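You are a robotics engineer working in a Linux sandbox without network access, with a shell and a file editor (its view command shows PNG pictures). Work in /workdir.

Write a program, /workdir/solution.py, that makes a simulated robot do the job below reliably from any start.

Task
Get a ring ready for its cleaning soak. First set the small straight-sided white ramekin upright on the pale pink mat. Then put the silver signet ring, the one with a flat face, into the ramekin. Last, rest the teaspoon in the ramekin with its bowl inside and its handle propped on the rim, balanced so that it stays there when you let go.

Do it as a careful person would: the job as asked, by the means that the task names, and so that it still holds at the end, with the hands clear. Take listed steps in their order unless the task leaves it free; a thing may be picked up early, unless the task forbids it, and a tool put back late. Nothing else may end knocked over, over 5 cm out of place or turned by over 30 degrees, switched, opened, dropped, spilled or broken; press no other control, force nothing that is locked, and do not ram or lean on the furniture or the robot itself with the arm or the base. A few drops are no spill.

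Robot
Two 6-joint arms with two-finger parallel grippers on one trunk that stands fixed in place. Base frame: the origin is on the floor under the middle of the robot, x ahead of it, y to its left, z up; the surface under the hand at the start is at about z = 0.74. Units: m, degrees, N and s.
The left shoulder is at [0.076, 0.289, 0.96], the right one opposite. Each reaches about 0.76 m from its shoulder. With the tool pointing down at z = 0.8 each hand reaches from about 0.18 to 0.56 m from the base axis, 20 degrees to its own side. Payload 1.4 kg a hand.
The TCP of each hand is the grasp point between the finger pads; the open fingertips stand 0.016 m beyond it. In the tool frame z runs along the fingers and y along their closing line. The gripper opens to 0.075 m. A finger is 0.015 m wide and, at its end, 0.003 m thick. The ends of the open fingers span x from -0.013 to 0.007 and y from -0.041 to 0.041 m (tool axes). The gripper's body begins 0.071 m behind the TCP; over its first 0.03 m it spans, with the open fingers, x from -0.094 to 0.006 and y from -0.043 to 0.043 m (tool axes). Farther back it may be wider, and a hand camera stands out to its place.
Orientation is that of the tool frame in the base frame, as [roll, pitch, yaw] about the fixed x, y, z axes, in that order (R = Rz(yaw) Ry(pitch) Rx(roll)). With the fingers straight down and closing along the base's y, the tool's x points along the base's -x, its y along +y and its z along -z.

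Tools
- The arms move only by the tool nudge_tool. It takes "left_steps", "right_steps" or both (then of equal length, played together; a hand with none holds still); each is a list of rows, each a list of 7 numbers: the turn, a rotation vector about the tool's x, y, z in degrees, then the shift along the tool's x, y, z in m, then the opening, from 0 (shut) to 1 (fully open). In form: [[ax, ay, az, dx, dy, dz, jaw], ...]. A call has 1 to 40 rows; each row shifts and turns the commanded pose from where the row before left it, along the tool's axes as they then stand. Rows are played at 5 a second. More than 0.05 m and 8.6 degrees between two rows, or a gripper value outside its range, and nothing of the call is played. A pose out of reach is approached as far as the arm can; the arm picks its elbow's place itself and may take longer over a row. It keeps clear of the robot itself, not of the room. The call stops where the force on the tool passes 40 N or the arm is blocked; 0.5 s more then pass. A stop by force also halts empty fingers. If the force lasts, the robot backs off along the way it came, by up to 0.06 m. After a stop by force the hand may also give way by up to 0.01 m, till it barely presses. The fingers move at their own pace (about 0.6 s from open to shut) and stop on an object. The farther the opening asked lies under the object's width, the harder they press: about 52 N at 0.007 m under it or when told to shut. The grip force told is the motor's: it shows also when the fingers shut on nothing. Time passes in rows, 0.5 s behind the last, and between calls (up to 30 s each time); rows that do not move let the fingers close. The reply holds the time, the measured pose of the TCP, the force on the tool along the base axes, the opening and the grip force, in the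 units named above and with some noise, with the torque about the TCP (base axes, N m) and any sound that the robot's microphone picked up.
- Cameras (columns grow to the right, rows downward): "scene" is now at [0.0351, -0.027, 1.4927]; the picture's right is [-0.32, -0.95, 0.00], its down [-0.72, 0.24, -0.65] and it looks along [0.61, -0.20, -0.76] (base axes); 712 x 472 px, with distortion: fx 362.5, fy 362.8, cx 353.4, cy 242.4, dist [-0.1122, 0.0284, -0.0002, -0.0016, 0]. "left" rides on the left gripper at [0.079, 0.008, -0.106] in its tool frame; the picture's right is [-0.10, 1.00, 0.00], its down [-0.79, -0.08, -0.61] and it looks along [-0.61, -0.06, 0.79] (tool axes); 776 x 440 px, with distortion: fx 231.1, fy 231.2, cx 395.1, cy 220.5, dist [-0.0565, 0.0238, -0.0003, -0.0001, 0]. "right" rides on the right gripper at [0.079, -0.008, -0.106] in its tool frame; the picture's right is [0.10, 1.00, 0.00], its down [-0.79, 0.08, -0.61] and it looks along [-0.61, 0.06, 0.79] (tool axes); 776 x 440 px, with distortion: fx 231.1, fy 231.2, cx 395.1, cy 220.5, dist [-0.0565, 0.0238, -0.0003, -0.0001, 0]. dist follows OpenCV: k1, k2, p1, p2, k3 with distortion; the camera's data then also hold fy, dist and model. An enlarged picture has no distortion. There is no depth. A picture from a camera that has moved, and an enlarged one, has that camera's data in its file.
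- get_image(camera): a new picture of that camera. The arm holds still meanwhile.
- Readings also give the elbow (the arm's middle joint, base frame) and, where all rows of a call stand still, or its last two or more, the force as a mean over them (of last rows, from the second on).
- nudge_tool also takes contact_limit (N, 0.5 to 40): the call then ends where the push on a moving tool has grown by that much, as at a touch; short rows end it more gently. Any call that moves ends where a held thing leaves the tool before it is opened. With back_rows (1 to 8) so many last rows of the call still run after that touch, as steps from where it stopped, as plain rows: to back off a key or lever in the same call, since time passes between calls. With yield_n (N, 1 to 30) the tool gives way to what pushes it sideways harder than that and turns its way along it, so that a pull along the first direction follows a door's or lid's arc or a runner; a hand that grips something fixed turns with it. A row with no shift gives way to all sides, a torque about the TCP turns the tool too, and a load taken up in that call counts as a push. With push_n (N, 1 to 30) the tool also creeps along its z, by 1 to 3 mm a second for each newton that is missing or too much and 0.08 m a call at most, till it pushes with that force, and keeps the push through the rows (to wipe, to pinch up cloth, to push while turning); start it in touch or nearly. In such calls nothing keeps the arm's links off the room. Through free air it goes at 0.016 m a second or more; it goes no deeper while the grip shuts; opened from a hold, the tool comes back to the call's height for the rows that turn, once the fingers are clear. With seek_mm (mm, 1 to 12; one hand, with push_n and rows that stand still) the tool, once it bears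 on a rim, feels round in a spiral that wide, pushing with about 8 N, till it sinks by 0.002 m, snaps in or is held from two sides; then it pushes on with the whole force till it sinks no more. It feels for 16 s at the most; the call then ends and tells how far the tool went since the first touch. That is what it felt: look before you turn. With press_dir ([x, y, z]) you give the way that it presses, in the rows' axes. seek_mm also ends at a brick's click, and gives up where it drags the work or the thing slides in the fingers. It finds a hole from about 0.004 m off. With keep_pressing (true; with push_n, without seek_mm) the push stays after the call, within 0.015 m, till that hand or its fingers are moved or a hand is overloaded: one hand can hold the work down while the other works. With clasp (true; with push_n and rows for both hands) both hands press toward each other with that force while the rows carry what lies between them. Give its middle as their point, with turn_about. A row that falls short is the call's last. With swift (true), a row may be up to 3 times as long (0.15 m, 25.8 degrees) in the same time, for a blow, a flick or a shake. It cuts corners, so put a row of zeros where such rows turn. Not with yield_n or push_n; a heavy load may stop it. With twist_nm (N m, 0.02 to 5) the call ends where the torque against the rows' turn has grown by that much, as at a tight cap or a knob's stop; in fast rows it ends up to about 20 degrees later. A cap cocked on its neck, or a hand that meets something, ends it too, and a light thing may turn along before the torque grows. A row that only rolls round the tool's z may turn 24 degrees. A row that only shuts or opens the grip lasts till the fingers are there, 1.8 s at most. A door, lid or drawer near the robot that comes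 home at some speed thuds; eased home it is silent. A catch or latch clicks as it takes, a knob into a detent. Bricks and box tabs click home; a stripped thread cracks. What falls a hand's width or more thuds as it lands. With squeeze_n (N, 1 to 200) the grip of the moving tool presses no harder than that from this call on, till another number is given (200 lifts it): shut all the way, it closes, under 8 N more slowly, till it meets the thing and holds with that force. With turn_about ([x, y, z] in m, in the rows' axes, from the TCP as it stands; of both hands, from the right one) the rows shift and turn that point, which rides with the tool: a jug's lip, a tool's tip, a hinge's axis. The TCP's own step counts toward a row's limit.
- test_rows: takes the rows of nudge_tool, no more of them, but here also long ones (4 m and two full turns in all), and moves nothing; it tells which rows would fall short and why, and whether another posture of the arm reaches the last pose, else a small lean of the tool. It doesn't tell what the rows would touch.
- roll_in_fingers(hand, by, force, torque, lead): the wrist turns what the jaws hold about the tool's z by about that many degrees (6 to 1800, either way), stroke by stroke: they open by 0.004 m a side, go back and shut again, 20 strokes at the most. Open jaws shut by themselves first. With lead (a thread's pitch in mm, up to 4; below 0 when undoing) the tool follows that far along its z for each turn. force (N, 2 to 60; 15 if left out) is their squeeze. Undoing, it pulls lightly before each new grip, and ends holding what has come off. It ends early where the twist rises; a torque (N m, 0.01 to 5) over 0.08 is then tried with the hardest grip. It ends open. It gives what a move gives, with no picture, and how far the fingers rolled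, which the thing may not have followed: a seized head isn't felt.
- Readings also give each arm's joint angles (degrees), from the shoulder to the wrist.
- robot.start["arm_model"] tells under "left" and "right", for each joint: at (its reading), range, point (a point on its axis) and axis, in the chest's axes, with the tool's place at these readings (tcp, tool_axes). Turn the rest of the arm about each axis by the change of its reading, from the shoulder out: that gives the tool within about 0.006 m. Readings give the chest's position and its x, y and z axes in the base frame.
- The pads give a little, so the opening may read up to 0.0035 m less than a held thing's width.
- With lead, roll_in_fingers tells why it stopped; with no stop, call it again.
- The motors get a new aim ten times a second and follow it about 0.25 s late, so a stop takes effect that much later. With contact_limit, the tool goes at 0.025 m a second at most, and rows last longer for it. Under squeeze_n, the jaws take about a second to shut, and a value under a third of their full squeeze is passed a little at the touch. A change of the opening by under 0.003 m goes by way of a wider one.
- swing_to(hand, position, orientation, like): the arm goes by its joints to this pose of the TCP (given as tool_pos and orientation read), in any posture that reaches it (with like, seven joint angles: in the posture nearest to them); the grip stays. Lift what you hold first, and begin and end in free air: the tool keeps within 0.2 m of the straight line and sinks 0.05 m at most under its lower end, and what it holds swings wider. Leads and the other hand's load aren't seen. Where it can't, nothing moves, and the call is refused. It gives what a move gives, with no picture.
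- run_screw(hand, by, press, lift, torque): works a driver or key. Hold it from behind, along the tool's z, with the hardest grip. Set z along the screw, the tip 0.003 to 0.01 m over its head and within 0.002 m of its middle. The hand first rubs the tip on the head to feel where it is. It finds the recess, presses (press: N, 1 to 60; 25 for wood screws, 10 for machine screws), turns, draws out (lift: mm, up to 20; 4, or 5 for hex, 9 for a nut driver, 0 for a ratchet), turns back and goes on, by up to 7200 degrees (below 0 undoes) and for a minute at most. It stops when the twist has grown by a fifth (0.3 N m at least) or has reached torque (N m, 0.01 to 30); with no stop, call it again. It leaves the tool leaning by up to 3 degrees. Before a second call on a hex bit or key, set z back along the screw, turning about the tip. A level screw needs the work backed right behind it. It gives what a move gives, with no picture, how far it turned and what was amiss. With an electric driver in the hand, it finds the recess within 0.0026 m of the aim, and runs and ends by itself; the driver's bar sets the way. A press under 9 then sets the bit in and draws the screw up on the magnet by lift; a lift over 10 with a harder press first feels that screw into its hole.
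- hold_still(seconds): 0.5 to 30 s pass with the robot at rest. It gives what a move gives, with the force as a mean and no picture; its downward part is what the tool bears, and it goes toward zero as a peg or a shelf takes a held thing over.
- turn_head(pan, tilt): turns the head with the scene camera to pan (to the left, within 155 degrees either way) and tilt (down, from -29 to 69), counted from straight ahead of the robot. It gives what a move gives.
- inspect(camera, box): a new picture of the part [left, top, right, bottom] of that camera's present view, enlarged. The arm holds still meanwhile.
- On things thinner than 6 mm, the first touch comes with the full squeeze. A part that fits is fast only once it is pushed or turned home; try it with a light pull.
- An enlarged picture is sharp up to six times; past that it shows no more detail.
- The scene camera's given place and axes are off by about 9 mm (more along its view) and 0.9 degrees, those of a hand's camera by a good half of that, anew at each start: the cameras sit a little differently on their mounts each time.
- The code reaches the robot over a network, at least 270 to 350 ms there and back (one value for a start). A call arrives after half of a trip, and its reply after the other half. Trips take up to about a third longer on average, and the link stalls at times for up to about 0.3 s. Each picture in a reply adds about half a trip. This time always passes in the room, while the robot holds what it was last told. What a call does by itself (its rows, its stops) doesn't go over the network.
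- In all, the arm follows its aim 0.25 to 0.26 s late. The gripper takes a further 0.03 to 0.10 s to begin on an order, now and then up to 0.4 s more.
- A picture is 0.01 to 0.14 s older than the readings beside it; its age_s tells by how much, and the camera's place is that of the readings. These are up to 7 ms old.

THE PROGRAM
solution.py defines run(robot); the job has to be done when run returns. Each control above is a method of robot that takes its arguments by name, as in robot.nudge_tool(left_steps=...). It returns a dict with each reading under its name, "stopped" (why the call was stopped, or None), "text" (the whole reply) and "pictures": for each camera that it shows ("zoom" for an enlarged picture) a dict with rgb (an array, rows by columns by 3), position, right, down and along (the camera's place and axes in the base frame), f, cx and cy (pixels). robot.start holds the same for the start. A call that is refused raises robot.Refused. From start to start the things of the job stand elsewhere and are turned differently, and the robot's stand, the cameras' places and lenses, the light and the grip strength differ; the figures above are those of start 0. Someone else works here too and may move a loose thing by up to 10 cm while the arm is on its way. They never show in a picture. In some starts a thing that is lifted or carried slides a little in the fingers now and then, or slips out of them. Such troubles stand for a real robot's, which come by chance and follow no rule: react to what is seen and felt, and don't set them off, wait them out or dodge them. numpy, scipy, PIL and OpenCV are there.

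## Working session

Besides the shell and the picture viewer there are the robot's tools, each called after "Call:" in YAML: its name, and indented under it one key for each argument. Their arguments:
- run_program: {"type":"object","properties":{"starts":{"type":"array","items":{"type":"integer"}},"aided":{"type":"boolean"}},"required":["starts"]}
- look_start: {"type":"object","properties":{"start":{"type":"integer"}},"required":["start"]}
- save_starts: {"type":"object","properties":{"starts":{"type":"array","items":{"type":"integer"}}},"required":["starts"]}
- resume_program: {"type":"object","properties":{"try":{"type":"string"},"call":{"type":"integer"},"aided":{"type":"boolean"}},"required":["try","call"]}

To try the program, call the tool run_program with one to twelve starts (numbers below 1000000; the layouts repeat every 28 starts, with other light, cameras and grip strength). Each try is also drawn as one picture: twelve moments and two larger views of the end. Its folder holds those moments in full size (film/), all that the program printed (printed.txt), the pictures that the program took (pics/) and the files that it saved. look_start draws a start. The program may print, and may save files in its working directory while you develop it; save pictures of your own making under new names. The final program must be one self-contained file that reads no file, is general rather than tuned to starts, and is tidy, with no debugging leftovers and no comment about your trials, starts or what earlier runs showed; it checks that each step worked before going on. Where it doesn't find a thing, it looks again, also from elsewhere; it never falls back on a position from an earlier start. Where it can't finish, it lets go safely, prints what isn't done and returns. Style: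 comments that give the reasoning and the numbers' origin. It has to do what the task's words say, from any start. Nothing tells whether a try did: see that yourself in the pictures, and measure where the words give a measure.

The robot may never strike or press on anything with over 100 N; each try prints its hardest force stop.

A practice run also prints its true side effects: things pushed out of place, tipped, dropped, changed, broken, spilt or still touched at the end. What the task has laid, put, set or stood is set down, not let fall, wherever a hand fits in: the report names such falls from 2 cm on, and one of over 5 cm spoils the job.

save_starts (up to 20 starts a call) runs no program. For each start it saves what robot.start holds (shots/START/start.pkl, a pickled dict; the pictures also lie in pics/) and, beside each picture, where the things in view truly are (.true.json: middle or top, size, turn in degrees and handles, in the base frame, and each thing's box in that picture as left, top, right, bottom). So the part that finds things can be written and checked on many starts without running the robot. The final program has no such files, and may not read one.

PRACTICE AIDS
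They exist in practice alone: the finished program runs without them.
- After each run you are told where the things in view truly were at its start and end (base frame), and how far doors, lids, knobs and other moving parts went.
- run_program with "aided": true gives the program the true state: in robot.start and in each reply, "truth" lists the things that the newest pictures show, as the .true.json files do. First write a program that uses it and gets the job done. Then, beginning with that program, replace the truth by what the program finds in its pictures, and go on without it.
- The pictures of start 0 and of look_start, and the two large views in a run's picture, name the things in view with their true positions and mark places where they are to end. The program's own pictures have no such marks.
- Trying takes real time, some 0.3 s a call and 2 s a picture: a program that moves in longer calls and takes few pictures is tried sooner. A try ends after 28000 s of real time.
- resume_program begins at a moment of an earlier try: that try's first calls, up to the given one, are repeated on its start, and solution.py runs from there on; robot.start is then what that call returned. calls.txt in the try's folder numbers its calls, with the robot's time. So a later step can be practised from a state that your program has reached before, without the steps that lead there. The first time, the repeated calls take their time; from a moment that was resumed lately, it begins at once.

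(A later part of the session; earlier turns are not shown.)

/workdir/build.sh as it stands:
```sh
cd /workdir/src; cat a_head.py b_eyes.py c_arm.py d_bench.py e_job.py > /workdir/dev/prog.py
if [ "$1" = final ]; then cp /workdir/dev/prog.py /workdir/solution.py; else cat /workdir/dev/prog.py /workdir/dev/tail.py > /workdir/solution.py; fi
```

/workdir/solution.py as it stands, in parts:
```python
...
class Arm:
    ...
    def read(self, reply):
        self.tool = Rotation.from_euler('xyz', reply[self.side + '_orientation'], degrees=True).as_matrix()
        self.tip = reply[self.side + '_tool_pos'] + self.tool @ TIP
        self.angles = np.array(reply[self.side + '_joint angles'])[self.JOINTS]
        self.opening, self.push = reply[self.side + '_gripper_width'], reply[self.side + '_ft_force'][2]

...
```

```bash
cd /workdir; cat src/e_job.py
```

```text
# ---------------------------------------------------------------- the things

def rated(holds, tilt, cost=0):
    """Hand poses in a thing's frame, with a seventh column of costs that favour this tilt and no lean."""
    return np.c_[holds, cost + np.abs(holds[:, 4] - tilt) / 15 + np.abs(holds[:, 5]) / 12]


def on_the_surface(holds):
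    """Lift holds so that the lowest corner of the slanted fingertips just meets the surface."""
    holds[:, 2] = -place(holds * [0, 0, 0, 1, 1, 1], finger_corners(0.005)[:, 0])[..., 2].min((1, 2))
    return holds


# The ramekin is as wide as the open jaws, so its wall is pinched, 21 mm deep. At 20 degrees
# of tilt the slanting finger is even about the vertical, and fits a round cup best.
RIM_HOLDS = compose(grid(0, 0, 0, range(0, 360, 15), 0, 0)[:, None],
                    grid(0, [-0.033, 0.033], 0.014, 0, [12, 20, 28], 0)).reshape(-1, 6)
# A tilted fingertip is low at its front corner only, and would ride over the ring's thin
# band elsewhere. So the hand stands forward by 1 mm for each 6 degrees of tilt.
RING_HOLDS = on_the_surface(np.concatenate(
    [compose(grid(0, 0, 0, range(0, 360, 15), 0, 0), np.array([tilt / 6000, 0, 0, 0, tilt, 0]))
     for tilt in range(-35, 41, 5)]))
# To be propped, the spoon is taken far enough back for the fingers to stay outside the rim,
# and with its bowl toward the camera.
PROP_HOLDS = on_the_surface(grid(0.064, 0, 0, 0, [-5, 0, 5, 10, 15], 0))
# To be fetched, it is taken from either end and with as much slant as the reach needs, best
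# where its handle arches highest. Further back the handle is too low for much lean.
NECK_HOLDS = on_the_surface(grid(0.050, 0, 0, [0, 180], range(-20, 41, 5), range(-30, 31, 6)))
TAIL_HOLDS = on_the_surface(grid([0.066, 0.082, 0.098], 0, 0, [0, 180], range(-20, 41, 5), [-6, 0, 6]))
# Shut fingers can slant further, and draw a spoon that is out of reach nearer by its bowl.
BOWL_HOLDS = raised(on_the_surface(grid(0, 0, 0, range(0, 360, 15), range(0, 41, 10), range(-50, 51, 10))), 0.002)

# holds: for the step itself; fetch_holds: for bringing it within the other arm's reach
# opening: of the jaws on the way down; widths: what they may read on it; squeeze: N
# top: its height where it is gripped
# lift: how high it is carried, which leaves room to slide down in the fingers without dragging
Thing = namedtuple('Thing', 'name shape holds fetch_holds opening widths squeeze top lift')
RAMEKIN = Thing('ramekin', RAMEKIN_SHAPE, rated(RIM_HOLDS, 20), rated(RIM_HOLDS, 20),
                0.030, (0.003, 0.015), 50, RIM, 0.040)
RING = Thing('ring', RING_SHAPE, rated(RING_HOLDS[np.abs(RING_HOLDS[:, 4] - 12) < 15], 5), rated(RING_HOLDS, 5),
             0.042, (0.018, 0.032), 25, 0.008, 0.018)
SPOON = Thing('spoon', SPOON_SHAPE, rated(PROP_HOLDS, 0),
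              np.r_[rated(NECK_HOLDS, 10), rated(TAIL_HOLDS, 10, 40 * (TAIL_HOLDS[:, 0] - 0.05))],
              0.026, (0.001, 0.012), 40, 0.012, 0.018)
FAR_SPOON = SPOON._replace(holds=rated(BOWL_HOLDS, 20), opening=0, widths=(-0.002, 0.003))

# The propped spoon in the ramekin's frame. Its bowl's tip is on the floor at the wall, as
# far from the handle's side as it can be, which keeps its weight inside the rim.
PROPPED = np.array([-0.005, 0, FLOOR + 0.004, 0, 19, 0])
# A spoon that has tipped over the rim, with its handle's end on the mat.
TIPPED = np.array([0.000, 0, 0.044, 0, -22, 0])

IMPOSSIBLE = 100                    # a cost
# The soft arm sags by up to 10 mm on its way. Over the ramekin, that leaves 10 mm above the rim
# and keeps any fall into it under 5 cm; it leaves 20 mm above the 40 mm high bead boxes.
RAMEKIN_LIFT, CLUTTER_LIFT = 0.046, 0.070
TRAVEL_HEIGHT, PARK_HEIGHT = 0.92, 0.955
# Ways to survey: the bearings at which the left and right arm are parked, and the head's
# pan beside the mats. The right arm stays turned inward, away from the tall stands beside it.
VIEWPOINTS = [(60, 80, 0), (100, 20, 15), (10, 80, -15)]


class Planner:
    """Chooses the arm, the hold and the exact goal for moving one thing."""

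    def __init__(self, job, thing, pose, ramekin):
        self.arms, self.bench, self.failed, self.thing, self.pose = job.arms, job.bench, job.failed, thing, pose
        self.ramekin = None if thing is RAMEKIN else ramekin
        self.any_room, self.high_room = self.bench.clearances(outline_of(thing.shape, pose), ramekin)

    def room(self, points, high_only=False):
        """How far points are from clutter and from the ramekin."""
        room = (self.high_room if high_only else self.any_room)(points)
        return room if self.ramekin is None else np.minimum(room, apart(points, self.ramekin) - RIM_OUTSIDE).clip(0)

    def effort(self, arm, hands, bend=22):
        """The cost of hand poses: strain on the arm, and nearness to clutter.

        The strain is greatest some 5 cm above them, on the way in and out. An elbow bent
        by 22 degrees leaves 10 mm of reach for corrections, one bent by 40 leaves 30.
        """
        shape, hands = hands.shape[:-1], hands.reshape(-1, 6)
        angles, miss = arm.inverse(raised(hands, 0.05))
        leeway = np.minimum(angles - arm.limits[:, 0], arm.limits[:, 1] - angles).min(1)
        corners = finger_corners(self.thing.opening)
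        tips = place(hands, corners[:, 0].reshape(-1, 3))
        body = place(hands, np.r_[corners[:, 2:].reshape(-1, 3), CAMERA_BOX])
        height = body[..., 2] - TABLE
        # The plate under the robot's shoulders reaches to x = 0.17 at a height of 0.87 to 0.89.
        barred = ((miss > 0.001) | (leeway < 4) | (angles[:, 2] < bend) | (height < 0.004).any(1)
                  | ((body[..., 0] < 0.18) & (body[..., 2] < 0.91)).any(1))
        cost = IMPOSSIBLE * barred + np.maximum(45 - angles[:, 2], 0) / 12 + (angles[:, 5] / 100) ** 2
        cost += np.maximum(14 - leeway, 0) / 5
        # Tall stands line the pink mat's outer end, and their branches hang over it at the wrist's
        # height to within 0.14 of its middle. The wrist is 0.12 wide.
        blue, pink = self.bench.mats[:, :3]
        outward = (arm.forward(angles)[2][:, 4] - pink) @ (pink - blue) / apart(pink, blue)
        cost += np.maximum(outward - 0.02, 0) / 0.01
        cost += 4 * np.maximum(1 - self.room(tips) / 0.008, 0).max(1) * (hands[:, 2] < MAT + 0.01)
        cost += (np.where(height < 0.048, 8, 0.5) * np.maximum(1 - self.room(body, True) / 0.012, 0)).max(1)
        return cost.reshape(shape)

    def crowding(self, poses):
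        """The cost of laying the thing at these poses: it wants 25 mm of bare mat all round."""
        outlines = outline_of(self.thing.shape, poses)[..., 0, :]
        return (3 * np.maximum(1 - self.room(outlines).min(-1) / 0.025, 0)
                + 6 * (self.bench.off_mats(outlines).max(-1) > 0))

    def route(self, holds, goals, goal_costs):
        """The cheapest (arm, hold, goal), or None."""
        best, least = None, IMPOSSIBLE
        for arm in self.arms:
            hands = compose(self.pose, holds[:, :6])
            costs = holds[:, 6] + self.effort(arm, hands)
            if self.thing is RAMEKIN:           # held by its leading wall, it can't droop into a mat's edge
                costs += 1 - np.cos(np.radians(bearing(hands - self.pose) - bearing(goals.mean(0) - self.pose)))
            for _, failed in self.failed:       # what has not worked is tried another way
                alike = np.abs(wrap(hands - failed)[:, 3:]).max(1) < 8
                costs += (apart(hands, failed) < 0.01) * np.where(alike, 1, 0.4)
            good = np.argsort(costs)[:min(30, (costs < IMPOSSIBLE).sum())]
            if len(good):
                total = costs[good, None] + goal_costs + self.effort(arm, compose(goals, holds[good, None, :6]), 40)
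                i, j = np.unravel_index(total.argmin(), total.shape)
                if total[i, j] < least:
                    best, least = (arm, holds[good[i], :6], goals[j]), total[i, j]
        return best

    def lay_aside(self, destination):
        """A route to a bare spot from which the arm nearer the destination can do the step."""
        fetcher, finisher = nearer(self.arms, self.pose), nearer(self.arms, destination)
        spots = square(destination, 0.4, 0.02, MAT).reshape(-1, 3)
        spots = spots[(self.bench.off_mats(spots) < -0.02) & (self.room(spots) > 0.015)
                      & (apart(spots, finisher.shoulder) < 0.52) & (apart(spots, destination) > 0.1)]
        poses = (np.c_[spots, 0 * spots][:, None] + grid(0, 0, 0, range(0, 360, 20), 0, 0)).reshape(-1, 6)
        costs = self.crowding(poses) + 10 * np.maximum(apart(poses, fetcher.shoulder) - 0.5, 0)
        keep = np.argsort(costs)[:1500]
        hold = self.thing.holds[self.thing.holds[:, 6].argmin(), :6]
        poses, costs = poses[keep], costs[keep] + self.effort(finisher, compose(poses[keep], hold))
        keep = np.argsort(costs)[:120]
        return self.route(self.thing.fetch_holds, poses[keep], costs[keep]) if len(keep) else None

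    def carry_path(self, arm, hold, goal):
        """Hand poses on the way to the goal: low, so that a slip does no harm, and bent round high clutter."""
        start, end = arm.pose, arm.unwind(compose(goal, hold))
        share = np.linspace(0, 1, 5 + int(apart(start, end) / 0.02))[:, None]
        bends = np.array([0, 0.04, 0.08, 0.12])
        paths = start + share * (end - start) + np.sin(np.pi * share) * grid(-bends, 0, 0, 0, 0, 0)[:, None]
        load = np.r_[outline_of(self.thing.shape, invert(hold))[:, 0], finger_corners(0.02)[:, :3].reshape(-1, 3)]
        near = maximum_filter(self.high_room(place(paths, load)).min(-1) < 0.015, (1, 3))
        barred = self.effort(arm, raised(paths, 0.03)) >= IMPOSSIBLE
        best = (near.sum(1) + 10 * barred.sum(1) + 20 * bends).argmin()
        hands, lift = paths[best], np.where(near[best], CLUTTER_LIFT, self.thing.lift)
        if self.ramekin is not None:
            close = apart(place(hands, load), self.ramekin).min(-1) < RIM_OUTSIDE + 0.03
            lift = np.where(maximum_filter(close, 3), np.maximum(lift, RAMEKIN_LIFT), lift)
        hands[:, 2] += lift
        return hands


# ---------------------------------------------------------------- the job

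STEPS = ['setting the ramekin on the pink mat', 'putting the ring into it', 'propping the spoon on its rim']


class Job:
    def __init__(self, robot):
        self.robot = robot
        self.arms = [Arm(robot, side) for side in ('left', 'right')]
        self.parked = {}                # the bearing at which each resting arm stands
        self.viewpoint, self.pan, self.head = 0, 0.0, None
        self.last_seen, self.mistaken, self.failed = {}, [], []
        self.bench, self.ring_inside = None, False
        self.undone = STEPS

    # ---- looking

    def park(self, arm):
        """Fold an arm up beside its shoulder, out of the head camera's sight of the mats."""
        angle = VIEWPOINTS[self.viewpoint][self.arms.index(arm)]
        if self.parked.get(arm.side) == angle:
            return
        if arm.pose[2] < TRAVEL_HEIGHT - 0.01:
            arm.move(self.over(arm, arm.pose), step=0.03)
        arm.jaw = 0.02
        arm.swing(compose(np.r_[arm.shoulder[:2], PARK_HEIGHT, angle, 0, 0], np.r_[0.125, np.zeros(5)]))
        arm.regain()
        self.parked[arm.side] = angle

    @staticmethod
    def over(arm, hand):
        """A pose at travel height on the way between the park and a pose at the bench."""
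        inward = min(0.3, max(0, 1 - 0.36 / apart(hand, arm.shoulder)))
        return np.r_[hand[:2] + inward * (arm.shoulder - hand[:3])[:2], TRAVEL_HEIGHT, hand[3], hand[4:] / 2]

    def elsewhere(self, reason):
        """A setback after which the bench is surveyed from the next viewpoint."""
        self.viewpoint = (self.viewpoint + 1) % len(VIEWPOINTS)
        return Setback(reason)

    def survey(self):
        for arm in self.arms:
            self.park(arm)
        for side_glance in (0, 0, 35, -35):
            head = self.pan + VIEWPOINTS[self.viewpoint][2] + side_glance
            if head != self.head:
                self.robot.turn_head(pan=float(head), tilt=62)      # takes in the bench from x = 0.1 on
                self.head = head
            bench = Bench(self.robot)
            if bench.trusted:
                break
            self.pan = float(np.clip(bearing(bench.mats[:, :2].mean(0)), -60, 60))
        else:
            raise self.elsewhere('the mats are not to be seen')
        self.bench = bench
        for arm in self.arms:
            if not arm.located:
                arm.locate(View(self.robot.start['pictures'][arm.side]), arm.zero, bench.landmarks)

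    def search(self, thing, view, spot):
        """The best fit of a thing that lies flat near the spot, as (lead over clutter's score, pose).

        Only the work area counts, up to 0.35 round the mats. That leaves out the plain
        silver band, which lies by the ultrasonic cleaner, 0.5 from them.
        """
        chart, fits = Chart(view, spot, 0.26, MAT + thing.shape.level), []
        for pose, score in chart.anywhere(thing.shape, lambda points: self.bench.off_mats(points) < 0.35):
            doubts = sum(name == thing.name and apart(pose, other) < 0.02 for name, other in self.mistaken)
            fits.append((score - thing.shape.clutter - 0.04 * doubts, pose))
        lead, pose = max(fits, key=itemgetter(0), default=(0, None))
        if lead > 0:
            pose[2] = self.bench.level(outline_of(thing.shape, pose))
            pose = chart.near(thing.shape, pose, 0.0045)[0]
        return lead, pose

    def look_down(self, spot):
        """A picture from the nearer hand, held high enough to clear everything on the mats."""
        arm = nearer(self.arms, spot)
        outward = np.r_[arm.shoulder[:2], 0.88, np.clip(bearing(spot[:3] - arm.shoulder), -50, 50), 0, 0]
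        distance = np.clip(apart(spot, arm.shoulder) + 0.05, 0.25, 0.44)
        try:
            self.reach(arm, compose(outward, np.r_[distance, np.zeros(5)]), FULL_OPENING)
            return arm.look(self.bench.landmarks)
        finally:
            self.park(arm)

    def find(self, thing):
        """Search the head camera's close-ups, from where the thing last was, and then with the hands'."""
        first, best = self.last_seen.get(thing.name, self.bench.mats[0]), (0, None)
        for spot in self.bench.spots(first):
            if best[0] < 0.08:          # a narrow lead counts only if no other place has a better one
                best = max(best, self.search(thing, self.bench.close_up(spot, 3), spot), key=itemgetter(0))
        for spot in [first, *self.bench.mats]:
            if best[0] <= 0:            # in a hand's slanting view, look-alikes score up to 0.08 more
                lead, pose = self.search(thing, self.look_down(spot), spot)
                best = (lead - 0.08, pose)
        if best[0] <= 0:
            raise self.elsewhere(f'the {thing.name} is not to be seen')
        self.last_seen[thing.name] = best[1]
        return best[1]

    @staticmethod
    def ring_in(view, ramekin):
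        chart = Chart(view, ramekin, 0.08, ramekin[2] + FLOOR)
        pose, score = chart.near(RING_SHAPE, raised(ramekin, FLOOR), 0.0195, ramekin)
        return score > RING_SHAPE.least and apart(pose, ramekin) < FLOOR_RADIUS - 0.008

    @staticmethod
    def spoon_at(view, ramekin):
        """The pose of a spoon that leans on the ramekin, inward or outward, or None."""
        chart, fits = Chart(view, ramekin, 0.2, ramekin[2] + RIM), []
        headings = ramekin + grid(0, 0, 0, range(0, 360, 3), 0, 0)[:, None]
        for usual, slides in ((PROPPED, np.arange(-0.002, 0.015, 0.002)), (TIPPED, np.arange(-0.006, 0.03, 0.002))):
            poses = compose(headings, usual + grid(slides, np.arange(-0.012, 0.013, 0.002), 0, 0, 0, 0))
            fits.append(chart.refine(SPOON_SHAPE, poses.reshape(-1, 6), ramekin))
        pose, score = max(fits, key=itemgetter(1))
        return pose if score > SPOON_SHAPE.least else None

    @staticmethod
    def confirm(view, thing, pose, reach, share=1):
        """The pose of a thing that should be within reach of this one, by its parts in sight.

        A fit with only the given share of the usual score leaves the pose as it is.
        """
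        chart = Chart(view, pose, 0.15, pose[2] + thing.shape.level)
        parts = [part for part in thing.shape.parts if chart.seen[chart.trace(place(pose, part[0]))[0]].mean() > 0.4]
        if parts:
            found, score = chart.near(thing.shape._replace(parts=parts), pose, reach)
            if score > thing.shape.least:
                return found
            if score < share * thing.shape.least:
                raise Setback(f'the {thing.name} is not where it was')
        return pose

    # ---- handling

    def reach(self, arm, hand, opening):
        self.parked.pop(arm.side, None)
        arm.jaw = opening
        arm.swing(self.over(arm, hand))
        arm.move(hand, step=0.025)

    @staticmethod
    def check_grip(arm, thing):
        if not thing.widths[0] < arm.opening < thing.widths[1]:
            raise Setback(f'the {thing.name} is not in the fingers')

    def pick_up(self, arm, thing, pose, hold):
        """Close in on the thing with a look from two heights, and grip it. Returns its pose."""
        def above(gap):
            return raised(compose(pose, hold), thing.top - hold[2] + gap)

        self.reach(arm, above(0.05), FULL_OPENING)
        expected = pose
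        try:
            pose = self.confirm(arm.look(self.bench.landmarks), thing, expected, 0.018)
        except Setback:
            self.mistaken.append((thing.name, expected))
            raise
        if arm.inverse(above(0.035)[None])[0][0, 2] < 15:       # a straighter elbow loses control
            arm.errors[6:8] += (expected - pose)[:2]            # so that the next plan allows for it
            raise Setback(f'the {thing.name} is just out of reach')
        arm.grip(thing.opening)
        arm.move(above(0.035), above(0.015), step=0.012)
        pose = self.confirm(arm.look(), thing, pose, 0.0045, 0.6)       # a view this low fits less well
        grip = compose(pose, hold)
        # Of leaning fingers only the lower one is down, and it rises by this much as they close.
        rise = max(thing.opening - 0.005, 0) / 2 * abs(np.sin(np.radians(grip[5])))
        if thing is RAMEKIN:
            arm.move(above(0.004), grip, step=0.007)
        else:                           # only some millimetres high, so the fingertips go right down
            arm.touch_down(raised(grip, rise))
        high = arm.pose[2] - grip[2]
        if high > rise + 0.009:         # more than a mat's edge and a ruler account for
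            raise Setback(f'the fingers came down on something beside the {thing.name}')
        if rise > 0.0015:
            arm.jaw = 0.012
            arm.move(raised(grip, high - rise))
        arm.grip(0, squeeze_n=thing.squeeze)
        self.check_grip(arm, thing)
        return pose

    def carry(self, arm, planner, hold, goal):
        arm.move(*planner.carry_path(arm, hold, goal))
        self.check_grip(arm, planner.thing)

    def set_down(self, arm, thing, hold, goal):
        arm.look(self.bench.landmarks)
        arm.touch_down(compose(goal, hold))
        arm.grip(thing.opening)

    def put_inside(self, arm, thing, hold, goal, ramekin):
        """Lower the ring or the spoon into the ramekin, as the hand's camera sees it, and let go."""
        view = arm.look(self.bench.landmarks)
        goal = goal + self.confirm(view, RAMEKIN, ramekin, 0.015) - ramekin
        if thing is RING:
            # At the rim the thickening fingers almost fill the ramekin. So it is they that are
            # centred in it, and they open by 3 mm a side only.
            hand = compose(goal, hold)
            hand[:2] += (goal[:3] - place(hand, finger_corners(arm.opening)[:, 2]).mean((0, 1)))[:2]
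            arm.move(raised(hand, RIM), raised(hand, 0.018), step=0.007)
            arm.settle(hand)
            arm.nudge([0, 0, hand[2] + 0.001 - arm.pose[2]])
            arm.grip(arm.opening + 0.007)
            return
        # The bowl goes down 7 mm short of its place, clear of the wall, and moves up to that at the bottom.
        home = compose(goal, self.spoon_hold(arm, view, hold))
        clear = home + np.r_[0.007 * frame(goal * [0, 0, 0, 1, 0, 0])[:, 0], 0, 0, 0]
        arm.move(raised(clear, RIM), raised(clear, 0.010), raised(home, 0.004), raised(home, -0.001), step=0.005)
        arm.grip(thing.opening)

    @staticmethod
    def spoon_hold(arm, view, hold):
        """How the spoon is held now. Between flat pads it can slide and droop, but hardly swerve."""
        slips = grid(np.arange(-0.012, 0.0121, 0.001), [-0.001, 0, 0.001], 0, range(-3, 4), range(-8, 25, 4), 0)
        poses = compose(arm.pose, compose(slips, invert(hold)))
        middle = poses.mean(0)
        scores = Chart(view, middle, 0.08, middle[2] + SPOON_SHAPE.level).score(HELD_SPOON_SHAPE, poses)
        # A droop looks much like a slide, and is the rarer of the two.
        best = (scores - 0.008 * np.abs(slips[:, 4]) - 3 * np.abs(slips[:, 0])).argmax()
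        if scores[best] < HELD_SPOON_SHAPE.least:
            raise Setback('the spoon has shifted in the fingers')
        return compose(invert(poses[best]), arm.pose)

    def withdraw(self, arm, thing):
        """Let go of whatever may still be between the fingers, and rise straight up."""
        if arm.jaw == 0:
            arm.grip(thing.opening)
        hand = arm.pose
        if hand[2] < MAT + 0.06:
            top = raised(hand, MAT + 0.075 - hand[2])
            if arm.angles[2] < 30:      # a stretched arm has to come in a little as it rises
                top[:2] += 0.03 * (arm.shoulder - hand[:3])[:2]
            arm.move(raised(hand, 0.01), top, step=0.012)

    def draw_nearer(self, pose, ramekin):
        """Draw a spoon that lies far off 8 cm toward the nearer shoulder. False if that can't be done."""
        shoulder = nearer(self.arms, pose).shoulder
        planner, swerves = Planner(self, FAR_SPOON, pose, ramekin), np.arange(-40, 41, 20)
        ways = np.radians(bearing(shoulder - pose[:3]) + swerves)
        goals = pose + 0.08 * np.c_[np.cos(ways), np.sin(ways), np.zeros((len(ways), 4))]
        route = planner.route(FAR_SPOON.holds, goals, planner.crowding(goals) + np.abs(swerves) / 40)
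        if not route or apart(shoulder, pose) < 0.58:           # nearer in, the finger would meet the mat
            return False
        arm, hold, goal = route
        self.failed.clear()
        try:
            self.pick_up(arm, FAR_SPOON, pose, hold)
            arm.move(compose(goal, hold), step=0.01)
        finally:
            self.withdraw(arm, FAR_SPOON)
        return True

    def transfer(self, thing, pose, goals, ramekin):
        """Take a thing to one of the goals, or else within reach of the arm that can."""
        self.failed = [(spot, hand) for spot, hand in self.failed if apart(spot, pose) < 0.025]
        planner = Planner(self, thing, pose, ramekin)
        route = direct = goals is not None and planner.route(thing.holds, goals, 0)
        if not direct or len(self.failed) > 1:          # it has twice failed where the thing lies
            route = planner.lay_aside(ramekin if goals is None else goals[0]) or direct
            if thing is SPOON and (not route or len(self.failed) > 1) and self.draw_nearer(pose, ramekin):
                return
        if not route:
            raise self.elsewhere(f'no arm can get at the {thing.name}')
        arm, hold, goal = route
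        try:
            self.failed.append((pose, compose(pose, hold)))     # unless the thing gets away from here
            pose = self.pick_up(arm, thing, pose, hold)
            self.last_seen[thing.name] = goal
            try:
                self.carry(arm, planner, hold, goal)
                if route is direct and thing is not RAMEKIN:
                    self.put_inside(arm, thing, hold, goal, ramekin)
                else:
                    self.set_down(arm, thing, hold, goal)
            except Setback:
                if arm.jaw == 0 and arm.opening > thing.widths[0]:      # still held: back where it lay
                    self.carry(arm, planner, hold, pose)
                    self.set_down(arm, thing, hold, pose)
                    self.last_seen[thing.name] = pose
                raise
        finally:
            self.withdraw(arm, thing)

    # ---- deciding

    def place_for_ramekin(self, pose):
        """The barest place near the middle of the pink mat, a little toward the other mat if free."""
        blue, pink = self.bench.mats
        steps = np.arange(-0.04, 0.041, 0.01)
        places = np.r_[pink[:3], 0, 0, 0] + grid(steps, steps, 0, 0, 0, 0)
        wished = pink + 0.025 * (blue - pink) / apart(blue, pink)
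        crowding = Planner(self, RAMEKIN, pose, pose).crowding(places)
        return places[(crowding + 30 * apart(places, wished)).argmin()]

    def next_step(self):
        """Survey the bench and do the first step that is not done. True once all are."""
        self.survey()
        all_ways = grid(0, 0, 0, range(0, 360, 15), 0, 0)
        ramekin = self.find(RAMEKIN)
        on_mat = beyond_mat(self.bench.mats[1], MAT_SIZES[1], ramekin[:3]) < -RIM_OUTSIDE - 0.03
        leaning = None
        if on_mat or self.ring_inside:
            view = self.bench.close_up(ramekin, 4)
            rim = Chart(view, ramekin, 0.08, ramekin[2] + RIM)
            if rim.near(RAMEKIN_SHAPE, ramekin, 0.006)[1] < RAMEKIN_SHAPE.least:
                raise self.elsewhere('the head camera cannot see into the ramekin')
            leaning = self.spoon_at(view, ramekin)
            # The spoon's bowl may hide a ring that has been seen in there.
            self.ring_inside = self.ring_in(view, ramekin) or (self.ring_inside and leaning is not None)
        propped = leaning is not None and leaning[4] > 0
        self.undone = [step for step, done in zip(STEPS, (on_mat, self.ring_inside, propped)) if not done]
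        if not self.undone:
            return True
        if leaning is not None:
            self.transfer(SPOON, leaning, None, ramekin)
        elif not on_mat:
            self.transfer(RAMEKIN, ramekin, self.place_for_ramekin(ramekin) + all_ways, ramekin)
        elif not self.ring_inside:
            ring = self.find(RING)
            if apart(ring, ramekin) > RIM_INSIDE:
                self.transfer(RING, ring, raised(ramekin, FLOOR) + all_ways, ramekin)
            else:
                self.ring_inside = True
        else:
            self.transfer(SPOON, self.find(SPOON), compose(ramekin + all_ways, PROPPED), ramekin)
        return False


def run(robot):
    job = Job(robot)
    for _ in range(20):                 # six rounds do when nothing goes wrong
        try:
            if job.next_step():
                print('Done: the ramekin is on the pink mat, with the ring in it and the spoon propped on its rim.')
                return
        except (Setback, robot.Refused) as trouble:
            print(f'Looking again, as {trouble}.')
    print('Not done: ' + '; '.join(job.undone) + '.')
```

```bash
cd /workdir; grep -n "TRUE ring" runs/026_start80/out.txt | head -8; ls runs/026_start80 | head; awk 'length > 120' src/*.py | head; cat dev/show.py | head -40; cat dev/tail.py
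```

```text
2:    0 c0       TRUE ring (0.378, 0.16, 0.748) -116.0 0
73:   68 c40       TRUE ring (0.37, 0.147, 0.748) -155.0 0
109:  104 c60       TRUE ring (0.386, -0.176, 0.802) 175.0 1
114:  107 c62       TRUE ring (0.385, -0.179, 0.773) 175.0 1
117:  108 c63       TRUE ring (0.384, -0.179, 0.756) 175.0 1
118:  109 c64       TRUE ring (0.384, -0.18, 0.756) 175.0 0
275:  231 c138       TRUE ring (0.381, -0.181, 0.758) 173.0 14
278:  232 c139       TRUE ring (0.382, -0.18, 0.756) 173.0 0
calls.txt
film
film.png
im
out.txt
pics
printed.txt
rec.pkl
solution.py
# usage: show.py run n1 n2 ... : crops with fits
import sys; sys.path.insert(0,'/workdir/dev')
from off import *
run=sys.argv[1]; R=load(run); ims=[];lab=[]
for a in sys.argv[2:]:
    bare=a.endswith('b'); r=R[int(a.rstrip('b'))]; v=view(run,r); f=r.get('fits',[])
    if not f: ims.append(cv2.copyMakeBorder(v.rgb.astype(np.uint8),0,v.rgb.shape[1]-v.rgb.shape[0],0,0,0)); lab.append(a); continue
    pts=np.concatenate([x[3] for x in f]); px=v.project(pts); c=pts.mean(0)
    half=max(np.abs(px-v.project(c)).max()*1.15,45)
    ims.append(crop(v,c,half,[] if bare else [x[3] for x in f])); lab.append(a+' '+' '.join('%s %.2f'%(x[0],x[2]) for x in f))
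mont(ims,'a',min(3,len(ims)),450,lab)


# ======== development tail: logging only ========
import sys as _sys
_sys.path.insert(0, '/workdir/dev')
import spy as _spy
run = _spy.wrap(globals())
_ROUNDS = 12
```

```bash
cd /workdir; cp -r src src_026; bash build.sh final; wc -l solution.py; python3 -c "import ast;ast.parse(open('solution.py').read())"; grep -n "open(\|import os\|pickle\|sys\." solution.py
```

```text
1198 solution.py
```

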